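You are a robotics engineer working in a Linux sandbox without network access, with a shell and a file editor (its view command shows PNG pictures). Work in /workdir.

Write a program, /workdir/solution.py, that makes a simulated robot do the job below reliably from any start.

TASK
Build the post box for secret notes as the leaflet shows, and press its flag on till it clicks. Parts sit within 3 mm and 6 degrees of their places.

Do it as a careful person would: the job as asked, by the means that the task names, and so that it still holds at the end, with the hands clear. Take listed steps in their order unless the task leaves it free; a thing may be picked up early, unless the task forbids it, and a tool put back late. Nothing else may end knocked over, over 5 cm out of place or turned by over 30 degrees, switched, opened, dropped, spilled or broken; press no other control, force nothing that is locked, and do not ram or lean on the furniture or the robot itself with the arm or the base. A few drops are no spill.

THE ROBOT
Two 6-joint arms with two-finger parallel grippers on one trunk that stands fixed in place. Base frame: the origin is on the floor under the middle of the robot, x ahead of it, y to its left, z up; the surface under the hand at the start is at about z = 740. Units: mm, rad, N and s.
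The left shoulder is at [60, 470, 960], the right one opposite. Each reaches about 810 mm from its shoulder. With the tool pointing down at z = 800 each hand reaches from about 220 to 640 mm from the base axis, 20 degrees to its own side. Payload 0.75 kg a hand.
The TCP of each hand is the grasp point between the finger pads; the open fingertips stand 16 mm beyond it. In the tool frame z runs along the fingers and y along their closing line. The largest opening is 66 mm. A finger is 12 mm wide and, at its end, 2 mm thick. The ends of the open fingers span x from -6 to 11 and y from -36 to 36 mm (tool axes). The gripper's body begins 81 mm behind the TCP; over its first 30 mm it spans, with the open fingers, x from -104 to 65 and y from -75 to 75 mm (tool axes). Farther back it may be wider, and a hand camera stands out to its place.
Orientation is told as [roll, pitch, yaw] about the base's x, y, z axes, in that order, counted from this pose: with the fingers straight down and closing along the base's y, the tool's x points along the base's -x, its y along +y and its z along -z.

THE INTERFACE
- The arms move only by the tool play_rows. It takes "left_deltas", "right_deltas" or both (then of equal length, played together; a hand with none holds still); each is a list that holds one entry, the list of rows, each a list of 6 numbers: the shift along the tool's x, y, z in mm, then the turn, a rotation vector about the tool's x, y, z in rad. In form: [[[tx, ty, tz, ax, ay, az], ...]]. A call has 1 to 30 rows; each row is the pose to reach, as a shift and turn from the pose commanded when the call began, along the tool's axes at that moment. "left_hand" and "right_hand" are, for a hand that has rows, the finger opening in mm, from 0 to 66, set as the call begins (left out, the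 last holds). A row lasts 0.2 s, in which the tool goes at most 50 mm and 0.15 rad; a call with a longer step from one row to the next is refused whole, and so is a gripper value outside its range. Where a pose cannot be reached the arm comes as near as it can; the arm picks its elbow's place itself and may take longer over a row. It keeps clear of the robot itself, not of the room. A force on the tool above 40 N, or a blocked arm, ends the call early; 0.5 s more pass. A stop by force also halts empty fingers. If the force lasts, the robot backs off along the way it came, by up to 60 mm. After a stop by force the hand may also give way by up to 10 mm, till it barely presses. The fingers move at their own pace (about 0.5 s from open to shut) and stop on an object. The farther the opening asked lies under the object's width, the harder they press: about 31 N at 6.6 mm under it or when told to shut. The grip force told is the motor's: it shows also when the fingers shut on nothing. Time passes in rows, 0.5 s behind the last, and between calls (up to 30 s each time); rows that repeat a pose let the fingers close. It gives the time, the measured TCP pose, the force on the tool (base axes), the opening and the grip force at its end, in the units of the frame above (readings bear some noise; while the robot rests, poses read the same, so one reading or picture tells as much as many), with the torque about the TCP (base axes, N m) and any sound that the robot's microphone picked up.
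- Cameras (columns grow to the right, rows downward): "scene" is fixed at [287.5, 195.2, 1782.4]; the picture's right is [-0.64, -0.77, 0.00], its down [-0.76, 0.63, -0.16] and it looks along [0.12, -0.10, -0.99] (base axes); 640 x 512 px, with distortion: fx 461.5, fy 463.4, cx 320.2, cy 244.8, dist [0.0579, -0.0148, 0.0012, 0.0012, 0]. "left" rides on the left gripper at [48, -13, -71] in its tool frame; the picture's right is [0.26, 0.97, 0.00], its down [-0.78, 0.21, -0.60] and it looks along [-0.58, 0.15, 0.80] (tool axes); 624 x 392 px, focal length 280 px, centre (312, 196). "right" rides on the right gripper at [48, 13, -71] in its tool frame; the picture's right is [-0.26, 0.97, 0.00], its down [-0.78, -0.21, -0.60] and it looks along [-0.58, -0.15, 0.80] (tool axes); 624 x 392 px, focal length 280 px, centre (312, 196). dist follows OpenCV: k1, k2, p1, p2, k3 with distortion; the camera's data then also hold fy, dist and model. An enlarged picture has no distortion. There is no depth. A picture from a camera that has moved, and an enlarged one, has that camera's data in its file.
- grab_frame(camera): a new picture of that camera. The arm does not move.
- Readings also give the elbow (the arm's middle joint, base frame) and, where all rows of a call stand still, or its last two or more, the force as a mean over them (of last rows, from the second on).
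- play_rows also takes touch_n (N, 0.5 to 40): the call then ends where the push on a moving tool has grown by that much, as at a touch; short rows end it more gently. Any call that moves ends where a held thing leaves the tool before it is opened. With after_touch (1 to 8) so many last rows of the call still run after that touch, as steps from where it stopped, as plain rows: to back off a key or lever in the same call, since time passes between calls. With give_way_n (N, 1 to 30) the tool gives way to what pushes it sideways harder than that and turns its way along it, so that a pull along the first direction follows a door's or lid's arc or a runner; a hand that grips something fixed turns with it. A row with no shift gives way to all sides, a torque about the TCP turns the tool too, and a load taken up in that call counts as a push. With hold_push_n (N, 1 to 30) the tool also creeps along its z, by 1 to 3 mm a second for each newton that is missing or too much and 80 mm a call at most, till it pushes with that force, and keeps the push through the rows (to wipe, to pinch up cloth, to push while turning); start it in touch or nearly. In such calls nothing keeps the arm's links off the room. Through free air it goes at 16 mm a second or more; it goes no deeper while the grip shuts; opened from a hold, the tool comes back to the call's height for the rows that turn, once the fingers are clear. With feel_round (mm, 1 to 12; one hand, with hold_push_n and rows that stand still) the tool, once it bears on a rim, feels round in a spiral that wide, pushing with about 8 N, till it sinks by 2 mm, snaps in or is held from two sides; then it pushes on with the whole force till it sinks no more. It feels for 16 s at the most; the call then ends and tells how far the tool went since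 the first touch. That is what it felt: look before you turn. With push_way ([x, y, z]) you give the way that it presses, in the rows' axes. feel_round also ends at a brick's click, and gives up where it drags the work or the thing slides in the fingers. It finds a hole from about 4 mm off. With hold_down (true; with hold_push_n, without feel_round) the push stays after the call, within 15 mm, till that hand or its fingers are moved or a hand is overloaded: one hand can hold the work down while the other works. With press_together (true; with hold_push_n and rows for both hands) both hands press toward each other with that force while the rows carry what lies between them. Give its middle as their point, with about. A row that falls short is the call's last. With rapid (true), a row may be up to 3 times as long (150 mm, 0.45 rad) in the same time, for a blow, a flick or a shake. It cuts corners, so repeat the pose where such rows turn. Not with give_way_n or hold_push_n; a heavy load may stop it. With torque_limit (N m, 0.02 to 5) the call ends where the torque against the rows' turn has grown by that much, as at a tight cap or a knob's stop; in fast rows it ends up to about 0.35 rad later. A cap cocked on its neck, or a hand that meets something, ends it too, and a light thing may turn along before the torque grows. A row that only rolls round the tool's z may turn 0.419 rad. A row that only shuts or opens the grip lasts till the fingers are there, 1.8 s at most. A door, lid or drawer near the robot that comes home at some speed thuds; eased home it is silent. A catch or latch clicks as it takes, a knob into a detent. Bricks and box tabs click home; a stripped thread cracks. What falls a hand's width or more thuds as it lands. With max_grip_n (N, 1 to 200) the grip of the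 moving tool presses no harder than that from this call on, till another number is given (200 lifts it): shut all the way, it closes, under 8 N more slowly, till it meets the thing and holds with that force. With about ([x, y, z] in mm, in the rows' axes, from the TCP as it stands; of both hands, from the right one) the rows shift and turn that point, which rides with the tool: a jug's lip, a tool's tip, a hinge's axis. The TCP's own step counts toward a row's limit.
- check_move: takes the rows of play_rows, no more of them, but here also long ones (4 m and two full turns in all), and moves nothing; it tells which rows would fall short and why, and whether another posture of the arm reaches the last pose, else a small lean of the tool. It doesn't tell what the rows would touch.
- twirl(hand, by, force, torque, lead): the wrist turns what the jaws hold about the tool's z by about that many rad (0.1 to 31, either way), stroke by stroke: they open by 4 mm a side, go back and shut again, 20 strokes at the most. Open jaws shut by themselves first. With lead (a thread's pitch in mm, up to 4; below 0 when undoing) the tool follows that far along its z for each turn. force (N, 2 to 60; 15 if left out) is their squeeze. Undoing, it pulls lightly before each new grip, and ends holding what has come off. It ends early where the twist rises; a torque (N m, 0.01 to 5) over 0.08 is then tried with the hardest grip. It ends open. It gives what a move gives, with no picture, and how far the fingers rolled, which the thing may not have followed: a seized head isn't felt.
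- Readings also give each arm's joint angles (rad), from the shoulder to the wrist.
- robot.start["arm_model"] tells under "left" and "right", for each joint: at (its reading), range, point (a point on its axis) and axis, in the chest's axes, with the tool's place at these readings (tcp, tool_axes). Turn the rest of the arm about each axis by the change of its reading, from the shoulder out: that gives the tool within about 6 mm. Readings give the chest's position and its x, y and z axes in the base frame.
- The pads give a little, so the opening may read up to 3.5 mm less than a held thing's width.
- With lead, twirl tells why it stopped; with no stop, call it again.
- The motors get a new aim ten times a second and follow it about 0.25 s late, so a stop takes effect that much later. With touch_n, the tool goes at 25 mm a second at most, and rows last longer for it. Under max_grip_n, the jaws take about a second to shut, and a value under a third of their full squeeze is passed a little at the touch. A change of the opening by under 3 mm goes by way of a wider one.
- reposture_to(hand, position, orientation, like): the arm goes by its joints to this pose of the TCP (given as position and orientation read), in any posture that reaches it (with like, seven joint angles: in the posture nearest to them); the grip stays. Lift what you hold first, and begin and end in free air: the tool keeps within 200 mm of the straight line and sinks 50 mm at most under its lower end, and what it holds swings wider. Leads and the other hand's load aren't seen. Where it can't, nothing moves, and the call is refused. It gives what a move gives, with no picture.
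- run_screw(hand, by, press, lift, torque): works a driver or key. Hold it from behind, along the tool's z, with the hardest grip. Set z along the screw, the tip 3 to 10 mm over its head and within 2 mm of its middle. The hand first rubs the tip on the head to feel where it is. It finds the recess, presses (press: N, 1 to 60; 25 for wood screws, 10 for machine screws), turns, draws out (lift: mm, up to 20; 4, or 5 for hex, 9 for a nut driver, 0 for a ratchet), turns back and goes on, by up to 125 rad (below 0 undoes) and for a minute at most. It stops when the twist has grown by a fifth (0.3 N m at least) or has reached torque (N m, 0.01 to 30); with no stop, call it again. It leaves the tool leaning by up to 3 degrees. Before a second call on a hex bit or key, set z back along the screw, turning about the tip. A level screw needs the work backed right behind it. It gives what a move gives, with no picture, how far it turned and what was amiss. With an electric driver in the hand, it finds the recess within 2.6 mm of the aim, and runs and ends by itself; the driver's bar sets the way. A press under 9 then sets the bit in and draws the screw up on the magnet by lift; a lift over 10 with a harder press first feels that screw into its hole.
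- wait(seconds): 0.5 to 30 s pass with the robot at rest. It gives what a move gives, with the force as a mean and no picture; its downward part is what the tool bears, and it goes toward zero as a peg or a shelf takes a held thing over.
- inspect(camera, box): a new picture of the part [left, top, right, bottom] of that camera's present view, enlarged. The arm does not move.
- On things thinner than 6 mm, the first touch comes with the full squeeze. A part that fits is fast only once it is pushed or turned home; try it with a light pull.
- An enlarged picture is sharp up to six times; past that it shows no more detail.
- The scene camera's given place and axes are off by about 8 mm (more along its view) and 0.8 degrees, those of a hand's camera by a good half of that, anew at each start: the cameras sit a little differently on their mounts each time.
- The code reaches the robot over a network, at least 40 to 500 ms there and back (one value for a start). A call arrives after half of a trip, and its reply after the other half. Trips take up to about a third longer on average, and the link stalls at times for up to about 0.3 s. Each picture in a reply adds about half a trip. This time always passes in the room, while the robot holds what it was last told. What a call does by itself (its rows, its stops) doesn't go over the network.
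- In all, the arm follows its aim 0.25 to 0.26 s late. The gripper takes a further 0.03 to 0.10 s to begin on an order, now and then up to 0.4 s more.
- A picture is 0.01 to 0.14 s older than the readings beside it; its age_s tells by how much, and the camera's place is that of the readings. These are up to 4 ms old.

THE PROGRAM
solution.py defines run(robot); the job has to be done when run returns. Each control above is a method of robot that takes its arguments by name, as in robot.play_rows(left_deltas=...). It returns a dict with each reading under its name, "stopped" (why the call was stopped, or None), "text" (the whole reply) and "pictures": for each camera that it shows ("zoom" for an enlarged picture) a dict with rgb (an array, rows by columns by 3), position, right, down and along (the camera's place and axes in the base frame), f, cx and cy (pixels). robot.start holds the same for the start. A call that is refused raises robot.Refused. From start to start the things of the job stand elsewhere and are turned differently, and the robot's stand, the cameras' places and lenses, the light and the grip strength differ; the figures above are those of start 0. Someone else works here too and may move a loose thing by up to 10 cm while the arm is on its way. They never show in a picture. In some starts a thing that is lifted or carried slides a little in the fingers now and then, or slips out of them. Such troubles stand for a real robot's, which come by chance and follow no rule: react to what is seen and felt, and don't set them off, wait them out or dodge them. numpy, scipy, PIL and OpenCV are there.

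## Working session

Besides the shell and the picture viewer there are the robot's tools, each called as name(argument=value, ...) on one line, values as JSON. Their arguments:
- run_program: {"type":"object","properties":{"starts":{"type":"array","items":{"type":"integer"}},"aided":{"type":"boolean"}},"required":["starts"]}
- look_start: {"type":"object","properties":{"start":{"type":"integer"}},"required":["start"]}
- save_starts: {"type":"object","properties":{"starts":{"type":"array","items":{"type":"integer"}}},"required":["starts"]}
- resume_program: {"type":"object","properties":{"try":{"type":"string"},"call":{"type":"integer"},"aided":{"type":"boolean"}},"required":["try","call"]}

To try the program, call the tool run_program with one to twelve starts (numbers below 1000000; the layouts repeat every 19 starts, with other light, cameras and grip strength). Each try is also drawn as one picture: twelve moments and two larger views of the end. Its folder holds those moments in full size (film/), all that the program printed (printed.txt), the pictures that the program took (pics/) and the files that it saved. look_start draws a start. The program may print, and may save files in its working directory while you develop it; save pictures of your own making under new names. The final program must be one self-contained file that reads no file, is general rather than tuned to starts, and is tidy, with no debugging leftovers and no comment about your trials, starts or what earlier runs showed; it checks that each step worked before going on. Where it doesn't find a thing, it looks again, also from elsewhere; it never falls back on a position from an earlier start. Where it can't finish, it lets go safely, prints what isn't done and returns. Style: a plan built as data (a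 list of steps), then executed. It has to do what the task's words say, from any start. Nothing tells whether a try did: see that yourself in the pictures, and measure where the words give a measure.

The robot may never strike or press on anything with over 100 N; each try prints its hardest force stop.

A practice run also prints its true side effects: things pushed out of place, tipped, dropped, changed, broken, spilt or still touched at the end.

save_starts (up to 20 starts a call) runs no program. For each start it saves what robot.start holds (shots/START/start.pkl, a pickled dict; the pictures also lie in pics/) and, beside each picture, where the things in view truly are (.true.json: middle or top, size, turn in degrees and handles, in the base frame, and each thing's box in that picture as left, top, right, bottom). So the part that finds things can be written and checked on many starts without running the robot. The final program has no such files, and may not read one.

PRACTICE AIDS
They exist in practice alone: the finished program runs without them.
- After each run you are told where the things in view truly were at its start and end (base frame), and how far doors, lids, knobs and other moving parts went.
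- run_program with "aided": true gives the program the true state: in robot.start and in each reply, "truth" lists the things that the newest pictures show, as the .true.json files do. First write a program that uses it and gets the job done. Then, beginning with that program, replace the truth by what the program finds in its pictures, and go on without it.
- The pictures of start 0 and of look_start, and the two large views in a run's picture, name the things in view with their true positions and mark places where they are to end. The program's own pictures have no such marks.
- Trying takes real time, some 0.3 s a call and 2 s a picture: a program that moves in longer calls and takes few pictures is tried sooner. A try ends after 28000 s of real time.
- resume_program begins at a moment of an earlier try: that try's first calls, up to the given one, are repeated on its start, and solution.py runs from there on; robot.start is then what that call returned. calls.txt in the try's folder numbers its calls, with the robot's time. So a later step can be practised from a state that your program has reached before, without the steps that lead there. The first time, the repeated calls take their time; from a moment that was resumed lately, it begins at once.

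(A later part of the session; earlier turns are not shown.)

run_program(starts=[184,10,193,194,195,196,197,198,199,200,201,202])

```text
start 184: the program ran to its end; ended at 1281 s after 527 calls; force stops 0; side effects: none; picture: runs/047_start184/film.png
truly, at the start (base frame, mm): post box base middle [493.0, -125.0, 750.0], turned 91.0 degrees; grooved post middle [326.0, 72.0, 785.0], turned -72.0 degrees; grooved post middle [290.0, 9.0, 785.0], turned -21.0 degrees; grooved post middle [562.0, 30.0, 785.0], turned -119.0 degrees; grooved post middle [438.0, 155.0, 785.0], turned -162.0 degrees; slotted wall middle [378.0, -255.0, 783.0], turned -90.0 degrees; plywood wall middle [454.0, -255.0, 783.0], turned -90.0 degrees; plywood wall middle [416.0, -255.0, 783.0], turned -90.0 degrees; plywood wall middle [492.0, -255.0, 783.0], turned -90.0 degrees; post box roof middle [550.0, 133.0, 765.0], turned 86.0 degrees; flag middle [568.0, -289.0, 769.0], turned 145.0 degrees; note bundle middle [445.0, -495.0, 748.0], turned -6.0 degrees; stick-on wax seal middle [462.0, 355.0, 787.0], turned -90.0 degrees; seal holder middle [493.0, 355.0, 762.0], turned -90.0 degrees
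truly, at the end (base frame, mm): post box base middle [319.0, -87.0, 750.0], turned 92.0 degrees; grooved post middle [359.0, -43.0, 791.0], turned -178.0 degrees; grooved post middle [363.0, -128.0, 791.0], turned 92.0 degrees; grooved post middle [275.0, -47.0, 791.0], turned -88.0 degrees; grooved post middle [279.0, -131.0, 791.0], turned 2.0 degrees; slotted wall middle [317.0, -45.0, 797.0], turned -178.0 degrees; plywood wall middle [320.0, -129.0, 797.0], turned 2.0 degrees; plywood wall middle [277.0, -90.0, 797.0], turned -87.0 degrees; plywood wall middle [361.0, -85.0, 797.0], turned 92.0 degrees; post box roof middle [319.0, -87.0, 855.0], turned 2.0 degrees; flag middle [319.0, -96.0, 902.0], turned -178.0 degrees; creased sheet right corner middle [392.0, 463.0, 751.0], turned to -16.0 degrees (shut -180.0, open 0.0); stick-on wax seal middle [462.0, 355.0, 787.0], turned -90.0 degrees; note bundle middle [445.0, -495.0, 748.0], turned -6.0 degrees; creased sheet front flap middle [409.0, 580.0, 750.0], turned to 17.9 degrees (shut 180.0, open 0.0); pink mailer left inner wall middle [413.0, -604.0, 741.0], turned to 0.0 degrees (shut 90.0, open 0.0)
truly, parts that move: creased sheet right corner turns from -180 (shut) to 0 (open) degrees: -16 at the start, -16 to -16 on the way, -16 at the end; creased sheet front flap turns from 180 (shut) to 0 (open) degrees: 17.9 at the start, 17.9 to 17.9 on the way, 17.9 at the end; pink mailer left inner wall turns from 90 (shut) to 0 (open) degrees: 0 at the start, 0 to 0 on the way, 0 at the end; pink mailer left wall top turns from 90 (shut) to 0 (open) degrees: 0 at the start, 0 to 0 on the way, 0 at the end; pink mailer left front ear turns from 90 (shut) to 0 (open) degrees: -0 at the start, -0 to -0 on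 the way, -0 at the end; pink mailer left outer wall turns from 90 (shut) to 0 (open) degrees: -0 at the start, -0 to -0 on the way, -0 at the end

start 10: the program ran to its end; ended at 1389 s after 546 calls; force stops 0; side effects: none; picture: runs/047_start10/film.png
truly, at the start (base frame, mm): post box base middle [561.0, 122.0, 750.0], turned -174.0 degrees; grooved post middle [318.0, 290.0, 785.0], turned -60.0 degrees; grooved post middle [381.0, 311.0, 785.0], turned 10.0 degrees; grooved post middle [303.0, 175.0, 785.0], turned -87.0 degrees; grooved post middle [439.0, 310.0, 785.0], turned 174.0 degrees; slotted wall middle [378.0, -55.0, 783.0], turned -90.0 degrees; plywood wall middle [454.0, -55.0, 783.0], turned -90.0 degrees; plywood wall middle [416.0, -55.0, 783.0], turned -90.0 degrees; plywood wall middle [492.0, -55.0, 783.0], turned -90.0 degrees; post box roof middle [578.0, 356.0, 765.0], turned 13.0 degrees; flag middle [421.0, 68.0, 769.0], turned -49.0 degrees; stick-on wax seal middle [462.0, 555.0, 787.0], turned -90.0 degrees; seal holder middle [493.0, 555.0, 762.0], turned -90.0 degrees; note bundle middle [445.0, -295.0, 748.0], turned -6.0 degrees
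truly, at the end (base frame, mm): post box base middle [340.0, 82.0, 750.0], turned 178.0 degrees; grooved post middle [296.0, 42.0, 791.0], turned -2.0 degrees; grooved post middle [380.0, 38.0, 791.0], turned 88.0 degrees; grooved post middle [383.0, 122.0, 791.0], turned 178.0 degrees; plywood wall middle [338.0, 40.0, 797.0], turned 177.0 degrees; plywood wall middle [382.0, 80.0, 797.0], turned -92.0 degrees; post box roof middle [340.0, 82.0, 855.0], turned -92.0 degrees; flag middle [339.0, 74.0, 902.0], turned 177.0 degrees; pink mailer left front ear middle [330.0, -472.0, 741.0], turned to -0.0 degrees (shut 90.0, open 0.0); stick-on wax seal middle [462.0, 555.0, 787.0], turned -90.0 degrees; pink mailer left outer wall middle [413.0, -466.0, 741.0], turned to -0.0 degrees (shut 90.0, open 0.0); pink mailer front wall middle [329.0, -580.0, 741.0], turned to 0.0 degrees (shut 90.0, open 0.0); pink mailer left wall top middle [413.0, -435.0, 741.0], turned to 0.0 degrees (shut 90.0, open 0.0); pink mailer left inner wall middle [413.0, -404.0, 741.0], turned to 0.0 degrees (shut 90.0, open 0.0); pink mailer middle [413.0, -580.0, 741.0], turned -90.0 degrees; seal holder middle [493.0, 555.0, 762.0], turned -90.0 degrees
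truly, parts that move: creased sheet right corner turns from -180 (shut) to 0 (open) degrees: -16 at the start, -16 to -16 on the way, -16 at the end; creased sheet front flap turns from 180 (shut) to 0 (open) degrees: 17.9 at the start, 17.9 to 17.9 on the way, 17.9 at the end; pink mailer left front ear turns from 90 (shut) to 0 (open) degrees: -0 at the start, -0 to -0 on the way, -0 at the end; pink mailer front wall turns from 90 (shut) to 0 (open) degrees: 0 at the start, 0 to 0 on the way, 0 at the end; pink mailer left outer wall turns from 90 (shut) to 0 (open) degrees: -0 at the start, -0 to -0 on the way, -0 at the end; pink mailer left wall top turns from 90 (shut) to 0 (open) degrees: 0 at the start, 0 to 0 on the way, 0 at the end; pink mailer left inner wall turns from 90 (shut) to 0 (open) degrees: 0 at the start, 0 to 0 on the way, 0 at the end; pink mailer left back ear turns from 90 (shut) to 0 (open) degrees: 0 at the start, 0 to 0 on the way, 0 at the end

start 193: the program ran to its end; ended at 1485 s after 571 calls; force stops 0; side effects: none; picture: runs/047_start193/film.png
truly, at the start (base frame, mm): post box base middle [444.0, -84.0, 750.0], turned -20.0 degrees; grooved post middle [338.0, 23.0, 785.0], turned -96.0 degrees; grooved post middle [420.0, 183.0, 785.0], turned 19.0 degrees; grooved post middle [464.0, 52.0, 785.0], turned -99.0 degrees; grooved post middle [412.0, 39.0, 785.0], turned 159.0 degrees; slotted wall middle [378.0, -255.0, 783.0], turned -90.0 degrees; plywood wall middle [454.0, -255.0, 783.0], turned -90.0 degrees; plywood wall middle [416.0, -255.0, 783.0], turned -90.0 degrees; plywood wall middle [492.0, -255.0, 783.0], turned -90.0 degrees; post box roof middle [569.0, 156.0, 765.0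], turned -75.0 degrees; flag middle [286.0, -117.0, 769.0], turned 28.0 degrees; note bundle middle [445.0, -495.0, 748.0], turned -6.0 degrees; stick-on wax seal middle [462.0, 355.0, 787.0], turned -90.0 degrees; seal holder middle [493.0, 355.0, 762.0], turned -90.0 degrees; pink mailer left inner wall middle [413.0, -604.0, 741.0], turned to 0.0 degrees (shut 90.0, open 0.0)
truly, at the end (base frame, mm): post box base middle [332.0, 3.0, 750.0], turned 3.0 degrees; grooved post middle [372.0, 47.0, 791.0], turned -177.0 degrees; grooved post middle [376.0, -37.0, 791.0], turned 93.0 degrees; grooved post middle [288.0, 42.0, 791.0], turned -87.0 degrees; grooved post middle [292.0, -41.0, 791.0], turned 3.0 degrees; slotted wall middle [374.0, 5.0, 797.0], turned 93.0 degrees; plywood wall middle [290.0, 0.0, 797.0], turned 93.0 degrees; plywood wall middle [331.0, 44.0, 797.0], turned 3.0 degrees; plywood wall middle [334.0, -39.0, 797.0], turned 3.0 degrees; post box roof middle [333.0, 3.0, 855.0], turned -87.0 degrees; flag middle [325.0, 2.0, 902.0], turned 93.0 degrees; creased sheet right corner middle [392.0, 463.0, 751.0], turned to -16.0 degrees (shut -180.0, open 0.0); stick-on wax seal middle [462.0, 355.0, 787.0], turned -90.0 degrees; creased sheet front flap middle [409.0, 580.0, 750.0], turned to 17.9 degrees (shut 180.0, open 0.0); note bundle middle [445.0, -495.0, 748.0], turned -6.0 degrees; pink mailer left inner wall middle [413.0, -604.0, 741.0], turned to 0.0 degrees (shut 90.0, open 0.0)
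truly, parts that move: pink mailer left inner wall turns from 90 (shut) to 0 (open) degrees: 0 at the start, 0 to 0 on the way, 0 at the end; creased sheet right corner turns from -180 (shut) to 0 (open) degrees: -16 at the start, -16 to -16 on the way, -16 at the end; creased sheet front flap turns from 180 (shut) to 0 (open) degrees: 17.9 at the start, 17.9 to 17.9 on the way, 17.9 at the end; pink mailer left wall top turns from 90 (shut) to 0 (open) degrees: 0 at the start, 0 to 0 on the way, 0 at the end; pink mailer left outer wall turns from 90 (shut) to 0 (open) degrees: -0 at the start, -0 to -0 on the way, -0 at the end; pink mailer left back ear turns from 90 (shut) to 0 (open) degrees: 0 at the start, 0 to 0 on the way, 0 at the end

start 194: the program ran to its end; ended at 1272 s after 509 calls; force stops 0; side effects: none; picture: runs/047_start194/film.png
truly, at the start (base frame, mm): post box base middle [392.0, 116.0, 750.0], turned 83.0 degrees; grooved post middle [422.0, 282.0, 785.0], turned -116.0 degrees; grooved post middle [327.0, 253.0, 785.0], turned 25.0 degrees; grooved post middle [498.0, 220.0, 785.0], turned -109.0 degrees; grooved post middle [400.0, 217.0, 785.0], turned -153.0 degrees; slotted wall middle [328.0, -105.0, 783.0], turned -90.0 degrees; plywood wall middle [404.0, -105.0, 783.0], turned -90.0 degrees; plywood wall middle [366.0, -105.0, 783.0], turned -90.0 degrees; plywood wall middle [442.0, -105.0, 783.0], turned -90.0 degrees; post box roof middle [518.0, 350.0, 765.0], turned -99.0 degrees; flag middle [528.0, 17.0, 769.0], turned -62.0 degrees; stick-on wax seal middle [412.0, 505.0, 787.0], turned -90.0 degrees; seal holder middle [443.0, 505.0, 762.0], turned -90.0 degrees; note bundle middle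 [395.0, -345.0, 748.0], turned -6.0 degrees; leaflet middle [748.0, 150.0, 873.0], turned -93.0 degrees; creased sheet right corner middle [342.0, 613.0, 751.0], turned to -16.0 degrees (shut -180.0, open 0.0)
truly, at the end (base frame, mm): post box base middle [308.0, 40.0, 750.0], turned 84.0 degrees; grooved post middle [355.0, 77.0, 791.0], turned 174.0 degrees; grooved post middle [271.0, 86.0, 791.0], turned -96.0 degrees; grooved post middle [262.0, 2.0, 791.0], turned -6.0 degrees; grooved post middle [346.0, -7.0, 791.0], turned 84.0 degrees; plywood wall middle [304.0, -2.0, 797.0], turned -6.0 degrees; plywood wall middle [350.0, 35.0, 797.0], turned 84.0 degrees; post box roof middle [308.0, 40.0, 855.0], turned 175.0 degrees; flag middle [308.0, 32.0, 902.0], turned 176.0 degrees; stick-on wax seal middle [412.0, 505.0, 787.0], turned -90.0 degrees; pink mailer left front ear middle [280.0, -522.0, 741.0], turned to -0.0 degrees (shut 90.0, open 0.0); pink mailer left inner wall middle [363.0, -454.0, 741.0], turned to 0.0 degrees (shut 90.0, open 0.0); pink mailer left wall top middle [363.0, -485.0, 741.0], turned to 0.0 degrees (shut 90.0, open 0.0); pink mailer left outer wall middle [363.0, -516.0, 741.0], turned to -0.0 degrees (shut 90.0, open 0.0); seal holder middle [443.0, 505.0, 762.0], turned -90.0 degrees; creased sheet right corner middle [342.0, 613.0, 751.0], turned to -16.0 degrees (shut -180.0, open 0.0)
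truly, parts that move: creased sheet right corner turns from -180 (shut) to 0 (open) degrees: -16 at the start, -16 to -16 on the way, -16 at the end; creased sheet front flap turns from 180 (shut) to 0 (open) degrees: 17.9 at the start, 17.9 to 17.9 on the way, 17.9 at the end; pink mailer left inner wall turns from 90 (shut) to 0 (open) degrees: 0 at the start, 0 to 0 on the way, 0 at the end; pink mailer left wall top turns from 90 (shut) to 0 (open) degrees: 0 at the start, 0 to 0 on the way, 0 at the end; pink mailer left outer wall turns from 90 (shut) to 0 (open) degrees: -0 at the start, -0 to -0 on the way, -0 at the end; pink mailer left front ear turns from 90 (shut) to 0 (open) degrees: -0 at the start, -0 to -0 on the way, -0 at the end; pink mailer left back ear turns from 90 (shut) to 0 (open) degrees: 0 at the start, 0 to 0 on the way, 0 at the end

start 195: the program ran to its end; ended at 2224 s after 788 calls; force stops 0; side effects: none; picture: runs/047_start195/film.png
truly, at the start (base frame, mm): post box base middle [477.0, 56.0, 750.0], turned 69.0 degrees; grooved post middle [410.0, 170.0, 785.0], turned -71.0 degrees; grooved post middle [481.0, 233.0, 785.0], turned -34.0 degrees; grooved post middle [530.0, 167.0, 785.0], turned -98.0 degrees; grooved post middle [523.0, 236.0, 785.0], turned -174.0 degrees; slotted wall middle [478.0, -155.0, 783.0], turned -90.0 degrees; plywood wall middle [554.0, -155.0, 783.0], turned -90.0 degrees; plywood wall middle [516.0, -155.0, 783.0], turned -90.0 degrees; plywood wall middle [592.0, -155.0, 783.0], turned -90.0 degrees; post box roof middle [671.0, 216.0, 765.0], turned 133.0 degrees; flag middle [414.0, -132.0, 769.0], turned -32.0 degrees; pink mailer front wall middle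 [429.0, -680.0, 741.0], turned to 0.0 degrees (shut 90.0, open 0.0); pink mailer right front ear middle [430.0, -788.0, 741.0], turned to -0.0 degrees (shut 90.0, open 0.0); pink mailer left front ear middle [430.0, -572.0, 741.0], turned to -0.0 degrees (shut 90.0, open 0.0); pink mailer middle [513.0, -680.0, 741.0], turned -90.0 degrees; pink mailer right outer wall middle [513.0, -794.0, 741.0], turned to -0.0 degrees (shut 90.0, open 0.0)
truly, at the end (base frame, mm): post box base middle [404.0, -47.0, 750.0], turned 101.0 degrees; grooved post middle [438.0, 2.0, 791.0], turned -169.0 degrees; grooved post middle [355.0, -14.0, 791.0], turned -79.0 degrees; grooved post middle [371.0, -96.0, 791.0], turned 11.0 degrees; grooved post middle [454.0, -81.0, 791.0], turned -169.0 degrees; slotted wall middle [363.0, -55.0, 797.0], turned -79.0 degrees; plywood wall middle [446.0, -40.0, 797.0], turned -79.0 degrees; plywood wall middle [397.0, -6.0, 797.0], turned -169.0 degrees; post box roof middle [405.0, -48.0, 855.0], turned 101.0 degrees; flag middle [414.0, -46.0, 902.0], turned -77.0 degrees; pink mailer left front ear middle [430.0, -572.0, 741.0], turned to -0.0 degrees (shut 90.0, open 0.0); creased sheet right corner middle [492.0, 563.0, 751.0], turned to -16.0 degrees (shut -180.0, open 0.0); pink mailer left inner wall middle [513.0, -504.0, 741.0], turned to 0.0 degrees (shut 90.0, open 0.0); stick-on wax seal middle [562.0, 455.0, 787.0], turned -90.0 degrees; pink mailer left wall top middle [513.0, -535.0, 741.0], turned to 0.0 degrees (shut 90.0, open 0.0); pink mailer left outer wall middle [513.0, -565.0, 741.0], turned to -0.0 degrees (shut 90.0, open 0.0)
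truly, parts that move: pink mailer front wall turns from 90 (shut) to 0 (open) degrees: 0 at the start, 0 to 0 on the way, 0 at the end; pink mailer right front ear turns from 90 (shut) to 0 (open) degrees: -0 at the start, -0 to -0 on the way, -0 at the end; pink mailer left front ear turns from 90 (shut) to 0 (open) degrees: -0 at the start, -0 to -0 on the way, -0 at the end; pink mailer right outer wall turns from 90 (shut) to 0 (open) degrees: -0 at the start, -0 to -0 on the way, -0 at the end; creased sheet right corner turns from -180 (shut) to 0 (open) degrees: -16 at the start, -16 to -16 on the way, -16 at the end; pink mailer left inner wall turns from 90 (shut) to 0 (open) degrees: 0 at the start, 0 to 0 on the way, 0 at the end; pink mailer left wall top turns from 90 (shut) to 0 (open) degrees: 0 at the start, 0 to 0 on the way, 0 at the end; pink mailer left outer wall turns from 90 (shut) to 0 (open) degrees: -0 at the start, -0 to -0 on the way, -0 at the end

start 196: the program ran to its end; ended at 1399 s after 588 calls; force stops 0; side effects: none; picture: runs/047_start196/film.png
truly, at the start (base frame, mm): post box base middle [423.0, 9.0, 750.0], turned 179.0 degrees; grooved post middle [280.0, 26.0, 785.0], turned -100.0 degrees; grooved post middle [384.0, 227.0, 785.0], turned -19.0 degrees; grooved post middle [504.0, 114.0, 785.0], turned -60.0 degrees; grooved post middle [349.0, 117.0, 785.0], turned 174.0 degrees; slotted wall middle [328.0, -205.0, 783.0], turned -90.0 degrees; plywood wall middle [404.0, -205.0, 783.0], turned -90.0 degrees; plywood wall middle [366.0, -205.0, 783.0], turned -90.0 degrees; plywood wall middle [442.0, -205.0, 783.0], turned -90.0 degrees; post box roof middle [488.0, 228.0, 765.0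], turned 158.0 degrees; flag middle [297.0, -68.0, 769.0], turned 143.0 degrees; stick-on wax seal middle [412.0, 405.0, 787.0], turned -90.0 degrees; seal holder middle [443.0, 405.0, 762.0], turned -90.0 degrees; note bundle middle [395.0, -445.0, 748.0], turned -6.0 degrees
truly, at the end (base frame, mm): post box base middle [311.0, 15.0, 750.0], turned -170.0 degrees; grooved post middle [346.0, 64.0, 791.0], turned -171.0 degrees; grooved post middle [360.0, -19.0, 791.0], turned 100.0 degrees; grooved post middle [263.0, 50.0, 791.0], turned -80.0 degrees; grooved post middle [276.0, -33.0, 791.0], turned 9.0 degrees; plywood wall middle [304.0, 57.0, 797.0], turned 9.0 degrees; plywood wall middle [318.0, -27.0, 797.0], turned 9.0 degrees; post box roof middle [312.0, 16.0, 855.0], turned 99.0 degrees; flag middle [304.0, 14.0, 902.0], turned 99.0 degrees; stick-on wax seal middle [412.0, 405.0, 787.0], turned -90.0 degrees; creased sheet right corner middle [342.0, 513.0, 751.0], turned to -16.0 degrees (shut -180.0, open 0.0); note bundle middle [395.0, -445.0, 748.0], turned -6.0 degrees; pink mailer left inner wall middle [363.0, -554.0, 741.0], turned to 0.0 degrees (shut 90.0, open 0.0); seal holder middle [443.0, 405.0, 762.0], turned -90.0 degrees; pink mailer left wall top middle [363.0, -585.0, 741.0], turned to 0.0 degrees (shut 90.0, open 0.0); pink mailer left front ear middle [280.0, -622.0, 741.0], turned to -0.0 degrees (shut 90.0, open 0.0)
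truly, parts that move: creased sheet right corner turns from -180 (shut) to 0 (open) degrees: -16 at the start, -16 to -16 on the way, -16 at the end; creased sheet front flap turns from 180 (shut) to 0 (open) degrees: 17.9 at the start, 17.9 to 17.9 on the way, 17.9 at the end; pink mailer left inner wall turns from 90 (shut) to 0 (open) degrees: 0 at the start, 0 to 0 on the way, 0 at the end; pink mailer left wall top turns from 90 (shut) to 0 (open) degrees: 0 at the start, 0 to 0 on the way, 0 at the end; pink mailer left front ear turns from 90 (shut) to 0 (open) degrees: -0 at the start, -0 to -0 on the way, -0 at the end; pink mailer left outer wall turns from 90 (shut) to 0 (open) degrees: -0 at the start, -0 to -0 on the way, -0 at the end

start 197: the program ran to its end; ended at 1238 s after 548 calls; force stops 0; side effects: none; picture: runs/047_start197/film.png
truly, at the start (base frame, mm): post box base middle [480.0, 84.0, 750.0], turned 31.0 degrees; grooved post middle [302.0, 251.0, 785.0], turned -86.0 degrees; grooved post middle [400.0, 379.0, 785.0], turned -12.0 degrees; grooved post middle [361.0, 248.0, 785.0], turned -114.0 degrees; grooved post middle [423.0, 326.0, 785.0], turned -147.0 degrees; slotted wall middle [378.0, -55.0, 783.0], turned -90.0 degrees; plywood wall middle [454.0, -55.0, 783.0], turned -90.0 degrees; plywood wall middle [416.0, -55.0, 783.0], turned -90.0 degrees; plywood wall middle [492.0, -55.0, 783.0], turned -90.0 degrees; post box roof middle [550.0, 320.0, 765.0], turned -138.0 degrees; flag middle [548.0, -160.0, 769.0], turned 168.0 degrees; note bundle middle [445.0, -295.0, 748.0], turned -6.0 degrees; stick-on wax seal middle [462.0, 555.0, 787.0], turned -90.0 degrees
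truly, at the end (base frame, mm): post box base middle [346.0, 77.0, 750.0], turned -13.0 degrees; grooved post middle [377.0, 26.0, 791.0], turned 77.0 degrees; grooved post middle [396.0, 108.0, 791.0], turned 167.0 degrees; grooved post middle [295.0, 46.0, 791.0], turned -13.0 degrees; grooved post middle [314.0, 128.0, 791.0], turned -103.0 degrees; slotted wall middle [355.0, 118.0, 797.0], turned 167.0 degrees; plywood wall middle [335.0, 36.0, 797.0], turned 166.0 degrees; plywood wall middle [305.0, 87.0, 797.0], turned -103.0 degrees; plywood wall middle [386.0, 67.0, 797.0], turned -103.0 degrees; post box roof middle [346.0, 77.0, 855.0], turned 166.0 degrees; flag middle [344.0, 68.0, 902.0], turned 167.0 degrees; pink mailer left front ear middle [330.0, -472.0, 741.0], turned to -0.0 degrees (shut 90.0, open 0.0); stick-on wax seal middle [462.0, 555.0, 787.0], turned -90.0 degrees; pink mailer left outer wall middle [413.0, -466.0, 741.0], turned to -0.0 degrees (shut 90.0, open 0.0); pink mailer left wall top middle [413.0, -435.0, 741.0], turned to 0.0 degrees (shut 90.0, open 0.0); pink mailer front wall middle [329.0, -580.0, 741.0], turned to 0.0 degrees (shut 90.0, open 0.0)
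truly, parts that move: creased sheet right corner turns from -180 (shut) to 0 (open) degrees: -16 at the start, -16 to -16 on the way, -16 at the end; creased sheet front flap turns from 180 (shut) to 0 (open) degrees: 17.9 at the start, 17.9 to 17.9 on the way, 17.9 at the end; pink mailer left front ear turns from 90 (shut) to 0 (open) degrees: -0 at the start, -0 to -0 on the way, -0 at the end; pink mailer front wall turns from 90 (shut) to 0 (open) degrees: 0 at the start, 0 to 0 on the way, 0 at the end; pink mailer left outer wall turns from 90 (shut) to 0 (open) degrees: -0 at the start, -0 to -0 on the way, -0 at the end; pink mailer left wall top turns from 90 (shut) to 0 (open) degrees: 0 at the start, 0 to 0 on the way, 0 at the end; pink mailer left inner wall turns from 90 (shut) to 0 (open) degrees: 0 at the start, 0 to 0 on the way, 0 at the end; pink mailer left back ear turns from 90 (shut) to 0 (open) degrees: 0 at the start, 0 to 0 on the way, 0 at the end

start 198: the program ran to its end; ended at 1423 s after 551 calls; force stops 0; side effects: none; picture: runs/047_start198/film.png
truly, at the start (base frame, mm): post box base middle [512.0, -119.0, 750.0], turned 61.0 degrees; grooved post middle [321.0, 36.0, 785.0], turned -71.0 degrees; grooved post middle [364.0, 171.0, 785.0], turned -6.0 degrees; grooved post middle [377.0, 64.0, 785.0], turned -75.0 degrees; grooved post middle [417.0, 135.0, 785.0], turned -153.0 degrees; slotted wall middle [378.0, -255.0, 783.0], turned -90.0 degrees; plywood wall middle [454.0, -255.0, 783.0], turned -90.0 degrees; plywood wall middle [416.0, -255.0, 783.0], turned -90.0 degrees; plywood wall middle [492.0, -255.0, 783.0], turned -90.0 degrees; post box roof middle [576.0, 80.0, 765.0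], turned -59.0 degrees; flag middle [310.0, -266.0, 769.0], turned -60.0 degrees; note bundle middle [445.0, -495.0, 748.0], turned -6.0 degrees; stick-on wax seal middle [462.0, 355.0, 787.0], turned -90.0 degrees; seal holder middle [493.0, 355.0, 762.0], turned -90.0 degrees; pink mailer left inner wall middle [413.0, -604.0, 741.0], turned to 0.0 degrees (shut 90.0, open 0.0)
truly, at the end (base frame, mm): post box base middle [340.0, 9.0, 750.0], turned 97.0 degrees; grooved post middle [377.0, 56.0, 791.0], turned -173.0 degrees; grooved post middle [387.0, -28.0, 791.0], turned 97.0 degrees; grooved post middle [303.0, -38.0, 791.0], turned 7.0 degrees; grooved post middle [293.0, 46.0, 791.0], turned -83.0 degrees; slotted wall middle [298.0, 4.0, 797.0], turned -83.0 degrees; plywood wall middle [382.0, 14.0, 797.0], turned 97.0 degrees; plywood wall middle [335.0, 51.0, 797.0], turned 7.0 degrees; plywood wall middle [346.0, -32.0, 797.0], turned 7.0 degrees; post box roof middle [341.0, 9.0, 855.0], turned -83.0 degrees; flag middle [350.0, 9.0, 902.0], turned -84.0 degrees; creased sheet right corner middle [392.0, 463.0, 751.0], turned to -16.0 degrees (shut -180.0, open 0.0); creased sheet front flap middle [409.0, 580.0, 750.0], turned to 17.9 degrees (shut 180.0, open 0.0); stick-on wax seal middle [462.0, 355.0, 787.0], turned -90.0 degrees; note bundle middle [445.0, -495.0, 748.0], turned -6.0 degrees; pink mailer left inner wall middle [413.0, -604.0, 741.0], turned to 0.0 degrees (shut 90.0, open 0.0)
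truly, parts that move: pink mailer left inner wall turns from 90 (shut) to 0 (open) degrees: 0 at the start, 0 to 0 on the way, 0 at the end; creased sheet right corner turns from -180 (shut) to 0 (open) degrees: -16 at the start, -16 to -16 on the way, -16 at the end; creased sheet front flap turns from 180 (shut) to 0 (open) degrees: 17.9 at the start, 17.9 to 17.9 on the way, 17.9 at the end; pink mailer left wall top turns from 90 (shut) to 0 (open) degrees: 0 at the start, 0 to 0 on the way, 0 at the end; pink mailer left front ear turns from 90 (shut) to 0 (open) degrees: -0 at the start, -0 to -0 on the way, -0 at the end; pink mailer left outer wall turns from 90 (shut) to 0 (open) degrees: -0 at the start, -0 to -0 on the way, -0 at the end

start 199: the program ran to its end; ended at 1307 s after 540 calls; force stops 0; side effects: none; picture: runs/047_start199/film.png
truly, at the start (base frame, mm): post box base middle [348.0, -10.0, 750.0], turned 180.0 degrees; grooved post middle [302.0, 152.0, 785.0], turned -96.0 degrees; grooved post middle [267.0, 200.0, 785.0], turned 17.0 degrees; grooved post middle [489.0, 133.0, 785.0], turned -82.0 degrees; grooved post middle [343.0, 204.0, 785.0], turned -158.0 degrees; slotted wall middle [328.0, -155.0, 783.0], turned -90.0 degrees; plywood wall middle [404.0, -155.0, 783.0], turned -90.0 degrees; plywood wall middle [366.0, -155.0, 783.0], turned -90.0 degrees; plywood wall middle [442.0, -155.0, 783.0], turned -90.0 degrees; post box roof middle [477.0, 317.0, 765.0], turned -168.0 degrees; flag middle [507.0, 15.0, 769.0], turned -121.0 degrees; stick-on wax seal middle [412.0, 455.0, 787.0], turned -90.0 degrees; seal holder middle [443.0, 455.0, 762.0], turned -90.0 degrees; creased sheet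 right corner middle [342.0, 563.0, 751.0], turned to -16.0 degrees (shut -180.0, open 0.0); leaflet middle [704.0, -14.0, 873.0], turned -98.0 degrees
truly, at the end (base frame, mm): post box base middle [348.0, -9.0, 750.0], turned -180.0 degrees; grooved post middle [390.0, -51.0, 791.0], turned 90.0 degrees; grooved post middle [305.0, 33.0, 791.0], turned -90.0 degrees; grooved post middle [390.0, 33.0, 791.0], turned -180.0 degrees; grooved post middle [306.0, -51.0, 791.0], turned 0.0 degrees; plywood wall middle [349.0, -51.0, 797.0], turned 1.0 degrees; plywood wall middle [306.0, -9.0, 797.0], turned 91.0 degrees; post box roof middle [348.0, -8.0, 855.0], turned 0.0 degrees; flag middle [348.0, -17.0, 902.0], turned 178.0 degrees; stick-on wax seal middle [412.0, 455.0, 787.0], turned -90.0 degrees; pink mailer left inner wall middle [363.0, -504.0, 741.0], turned to 0.0 degrees (shut 90.0, open 0.0); pink mailer left wall top middle [363.0, -535.0, 741.0], turned to 0.0 degrees (shut 90.0, open 0.0); pink mailer left front ear middle [280.0, -572.0, 741.0], turned to -0.0 degrees (shut 90.0, open 0.0); creased sheet right corner middle [342.0, 563.0, 751.0], turned to -16.0 degrees (shut -180.0, open 0.0); note bundle middle [395.0, -395.0, 748.0], turned -6.0 degrees; pink mailer left outer wall middle [363.0, -565.0, 741.0], turned to -0.0 degrees (shut 90.0, open 0.0)
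truly, parts that move: creased sheet right corner turns from -180 (shut) to 0 (open) degrees: -16 at the start, -16 to -16 on the way, -16 at the end; creased sheet front flap turns from 180 (shut) to 0 (open) degrees: 17.9 at the start, 17.9 to 17.9 on the way, 17.9 at the end; pink mailer left inner wall turns from 90 (shut) to 0 (open) degrees: 0 at the start, 0 to 0 on the way, 0 at the end; pink mailer left wall top turns from 90 (shut) to 0 (open) degrees: 0 at the start, 0 to 0 on the way, 0 at the end; pink mailer left front ear turns from 90 (shut) to 0 (open) degrees: -0 at the start, -0 to -0 on the way, -0 at the end; pink mailer left outer wall turns from 90 (shut) to 0 (open) degrees: -0 at the start, -0 to -0 on the way, -0 at the end; pink mailer left back ear turns from 90 (shut) to 0 (open) degrees: 0 at the start, 0 to 0 on the way, 0 at the end

start 200: the program ran to its end; ended at 1303 s after 554 calls; force stops 0; side effects: none; picture: runs/047_start200/film.png
truly, at the start (base frame, mm): post box base middle [561.0, 122.0, 750.0], turned -174.0 degrees; grooved post middle [318.0, 290.0, 785.0], turned -60.0 degrees; grooved post middle [381.0, 311.0, 785.0], turned 10.0 degrees; grooved post middle [303.0, 175.0, 785.0], turned -87.0 degrees; grooved post middle [439.0, 310.0, 785.0], turned 174.0 degrees; slotted wall middle [378.0, -55.0, 783.0], turned -90.0 degrees; plywood wall middle [454.0, -55.0, 783.0], turned -90.0 degrees; plywood wall middle [416.0, -55.0, 783.0], turned -90.0 degrees; plywood wall middle [492.0, -55.0, 783.0], turned -90.0 degrees; post box roof middle [578.0, 356.0, 765.0], turned 13.0 degrees; flag middle [421.0, 68.0, 769.0], turned -49.0 degrees; stick-on wax seal middle [462.0, 555.0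, 787.0], turned -90.0 degrees; seal holder middle [493.0, 555.0, 762.0], turned -90.0 degrees; note bundle middle [445.0, -295.0, 748.0], turned -6.0 degrees
truly, at the end (base frame, mm): post box base middle [331.0, 78.0, 750.0], turned 179.0 degrees; grooved post middle [288.0, 37.0, 791.0], turned -1.0 degrees; grooved post middle [372.0, 35.0, 791.0], turned 89.0 degrees; grooved post middle [374.0, 119.0, 791.0], turned 179.0 degrees; plywood wall middle [329.0, 36.0, 797.0], turned 179.0 degrees; plywood wall middle [373.0, 77.0, 797.0], turned -91.0 degrees; post box roof middle [331.0, 79.0, 855.0], turned -91.0 degrees; flag middle [331.0, 71.0, 902.0], turned 180.0 degrees; pink mailer left front ear middle [330.0, -472.0, 741.0], turned to -0.0 degrees (shut 90.0, open 0.0); stick-on wax seal middle [462.0, 555.0, 787.0], turned -90.0 degrees; pink mailer left outer wall middle [413.0, -466.0, 741.0], turned to -0.0 degrees (shut 90.0, open 0.0); pink mailer front wall middle [329.0, -580.0, 741.0], turned to 0.0 degrees (shut 90.0, open 0.0); pink mailer left wall top middle [413.0, -435.0, 741.0], turned to 0.0 degrees (shut 90.0, open 0.0); pink mailer left inner wall middle [413.0, -404.0, 741.0], turned to 0.0 degrees (shut 90.0, open 0.0); pink mailer middle [413.0, -580.0, 741.0], turned -90.0 degrees; seal holder middle [493.0, 555.0, 762.0], turned -90.0 degrees
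truly, parts that move: creased sheet right corner turns from -180 (shut) to 0 (open) degrees: -16 at the start, -16 to -16 on the way, -16 at the end; creased sheet front flap turns from 180 (shut) to 0 (open) degrees: 17.9 at the start, 17.9 to 17.9 on the way, 17.9 at the end; pink mailer left front ear turns from 90 (shut) to 0 (open) degrees: -0 at the start, -0 to -0 on the way, -0 at the end; pink mailer front wall turns from 90 (shut) to 0 (open) degrees: 0 at the start, 0 to 0 on the way, 0 at the end; pink mailer left outer wall turns from 90 (shut) to 0 (open) degrees: -0 at the start, -0 to -0 on the way, -0 at the end; pink mailer left wall top turns from 90 (shut) to 0 (open) degrees: 0 at the start, 0 to 0 on the way, 0 at the end; pink mailer left inner wall turns from 90 (shut) to 0 (open) degrees: 0 at the start, 0 to 0 on the way, 0 at the end; pink mailer left back ear turns from 90 (shut) to 0 (open) degrees: 0 at the start, 0 to 0 on the way, 0 at the end

start 201: the program ran to its end; ended at 1107 s after 478 calls; force stops 0; side effects: none; picture: runs/047_start201/film.png
truly, at the start (base frame, mm): post box base middle [345.0, -34.0, 750.0], turned -2.0 degrees; grooved post middle [378.0, 74.0, 785.0], turned -107.0 degrees; grooved post middle [323.0, 142.0, 785.0], turned -20.0 degrees; grooved post middle [436.0, -39.0, 785.0], turned -94.0 degrees; grooved post middle [336.0, 93.0, 785.0], turned -148.0 degrees; slotted wall middle [378.0, -255.0, 783.0], turned -90.0 degrees; plywood wall middle [454.0, -255.0, 783.0], turned -90.0 degrees; plywood wall middle [416.0, -255.0, 783.0], turned -90.0 degrees; plywood wall middle [492.0, -255.0, 783.0], turned -90.0 degrees; post box roof middle [541.0, 74.0, 765.0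], turned 94.0 degrees; flag middle [308.0, -229.0, 769.0], turned 112.0 degrees; stick-on wax seal middle [462.0, 355.0, 787.0], turned -90.0 degrees; note bundle middle [445.0, -495.0, 748.0], turned -6.0 degrees; seal holder middle [493.0, 355.0, 762.0], turned -90.0 degrees
truly, at the end (base frame, mm): post box base middle [345.0, -34.0, 750.0], turned -2.0 degrees; grooved post middle [388.0, 6.0, 791.0], turned 178.0 degrees; grooved post middle [301.0, -75.0, 791.0], turned -2.0 degrees; grooved post middle [385.0, -78.0, 791.0], turned 88.0 degrees; grooved post middle [304.0, 9.0, 791.0], turned -92.0 degrees; plywood wall middle [387.0, -35.0, 797.0], turned -92.0 degrees; plywood wall middle [346.0, 7.0, 797.0], turned -2.0 degrees; plywood wall middle [343.0, -76.0, 797.0], turned -2.0 degrees; post box roof middle [344.0, -35.0, 855.0], turned 88.0 degrees; flag middle [353.0, -35.0, 902.0], turned -92.0 degrees; creased sheet right corner middle [392.0, 463.0, 751.0], turned to -16.0 degrees (shut -180.0, open 0.0); stick-on wax seal middle [462.0, 355.0, 787.0], turned -90.0 degrees; creased sheet front flap middle [409.0, 580.0, 750.0], turned to 17.9 degrees (shut 180.0, open 0.0); note bundle middle [445.0, -495.0, 748.0], turned -6.0 degrees; pink mailer left inner wall middle [413.0, -604.0, 741.0], turned to 0.0 degrees (shut 90.0, open 0.0); seal holder middle [493.0, 355.0, 762.0], turned -90.0 degrees
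truly, parts that move: creased sheet right corner turns from -180 (shut) to 0 (open) degrees: -16 at the start, -16 to -16 on the way, -16 at the end; creased sheet front flap turns from 180 (shut) to 0 (open) degrees: 17.9 at the start, 17.9 to 17.9 on the way, 17.9 at the end; pink mailer left inner wall turns from 90 (shut) to 0 (open) degrees: 0 at the start, 0 to 0 on the way, 0 at the end; pink mailer left wall top turns from 90 (shut) to 0 (open) degrees: 0 at the start, 0 to 0 on the way, 0 at the end; pink mailer left front ear turns from 90 (shut) to 0 (open) degrees: -0 at the start, -0 to -0 on the way, -0 at the end; pink mailer left outer wall turns from 90 (shut) to 0 (open) degrees: -0 at the start, -0 to -0 on the way, -0 at the end

start 202: the program ran to its end; ended at 1657 s after 629 calls; force stops 0; side effects: none; picture: runs/047_start202/film.png
truly, at the start (base frame, mm): post box base middle [369.0, -94.0, 750.0], turned -124.0 degrees; grooved post middle [334.0, 29.0, 785.0], turned -100.0 degrees; grooved post middle [350.0, 160.0, 785.0], turned -5.0 degrees; grooved post middle [405.0, 60.0, 785.0], turned -85.0 degrees; grooved post middle [337.0, 110.0, 785.0], turned -174.0 degrees; slotted wall middle [378.0, -255.0, 783.0], turned -90.0 degrees; plywood wall middle [454.0, -255.0, 783.0], turned -90.0 degrees; plywood wall middle [416.0, -255.0, 783.0], turned -90.0 degrees; plywood wall middle [492.0, -255.0, 783.0], turned -90.0 degrees; post box roof middle [617.0, 146.0, 765.0], turned -81.0 degrees; flag middle [526.0, 39.0, 769.0], turned -19.0 degrees; stick-on wax seal middle [462.0, 355.0, 787.0], turned -90.0 degrees
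truly, at the end (base frame, mm): post box base middle [328.0, 6.0, 750.0], turned -87.0 degrees; grooved post middle [368.0, 50.0, 791.0], turned -177.0 degrees; grooved post middle [372.0, -34.0, 791.0], turned 93.0 degrees; grooved post middle [287.0, -38.0, 791.0], turned 3.0 degrees; grooved post middle [284.0, 46.0, 791.0], turned -87.0 degrees; slotted wall middle [326.0, 48.0, 797.0], turned -178.0 degrees; plywood wall middle [330.0, -36.0, 797.0], turned 3.0 degrees; plywood wall middle [370.0, 8.0, 797.0], turned 93.0 degrees; plywood wall middle [286.0, 4.0, 797.0], turned 92.0 degrees; post box roof middle [329.0, 6.0, 855.0], turned -87.0 degrees; flag middle [329.0, -2.0, 902.0], turned -177.0 degrees; creased sheet right corner middle [392.0, 463.0, 751.0], turned to -16.0 degrees (shut -180.0, open 0.0); note bundle middle [445.0, -495.0, 748.0], turned -6.0 degrees; stick-on wax seal middle [462.0, 355.0, 787.0], turned -90.0 degrees; creased sheet front flap middle [409.0, 580.0, 750.0], turned to 17.9 degrees (shut 180.0, open 0.0); pink mailer left inner wall middle [413.0, -604.0, 741.0], turned to 0.0 degrees (shut 90.0, open 0.0)
truly, parts that move: creased sheet right corner turns from -180 (shut) to 0 (open) degrees: -16 at the start, -16 to -16 on the way, -16 at the end; creased sheet front flap turns from 180 (shut) to 0 (open) degrees: 17.9 at the start, 17.9 to 17.9 on the way, 17.9 at the end; pink mailer left inner wall turns from 90 (shut) to 0 (open) degrees: 0 at the start, 0 to 0 on the way, 0 at the end; pink mailer left wall top turns from 90 (shut) to 0 (open) degrees: 0 at the start, 0 to 0 on the way, 0 at the end; pink mailer left front ear turns from 90 (shut) to 0 (open) degrees: -0 at the start, -0 to -0 on the way, -0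 at the end; pink mailer left outer wall turns from 90 (shut) to 0 (open) degrees: -0 at the start, -0 to -0 on the way, -0 at the end
```

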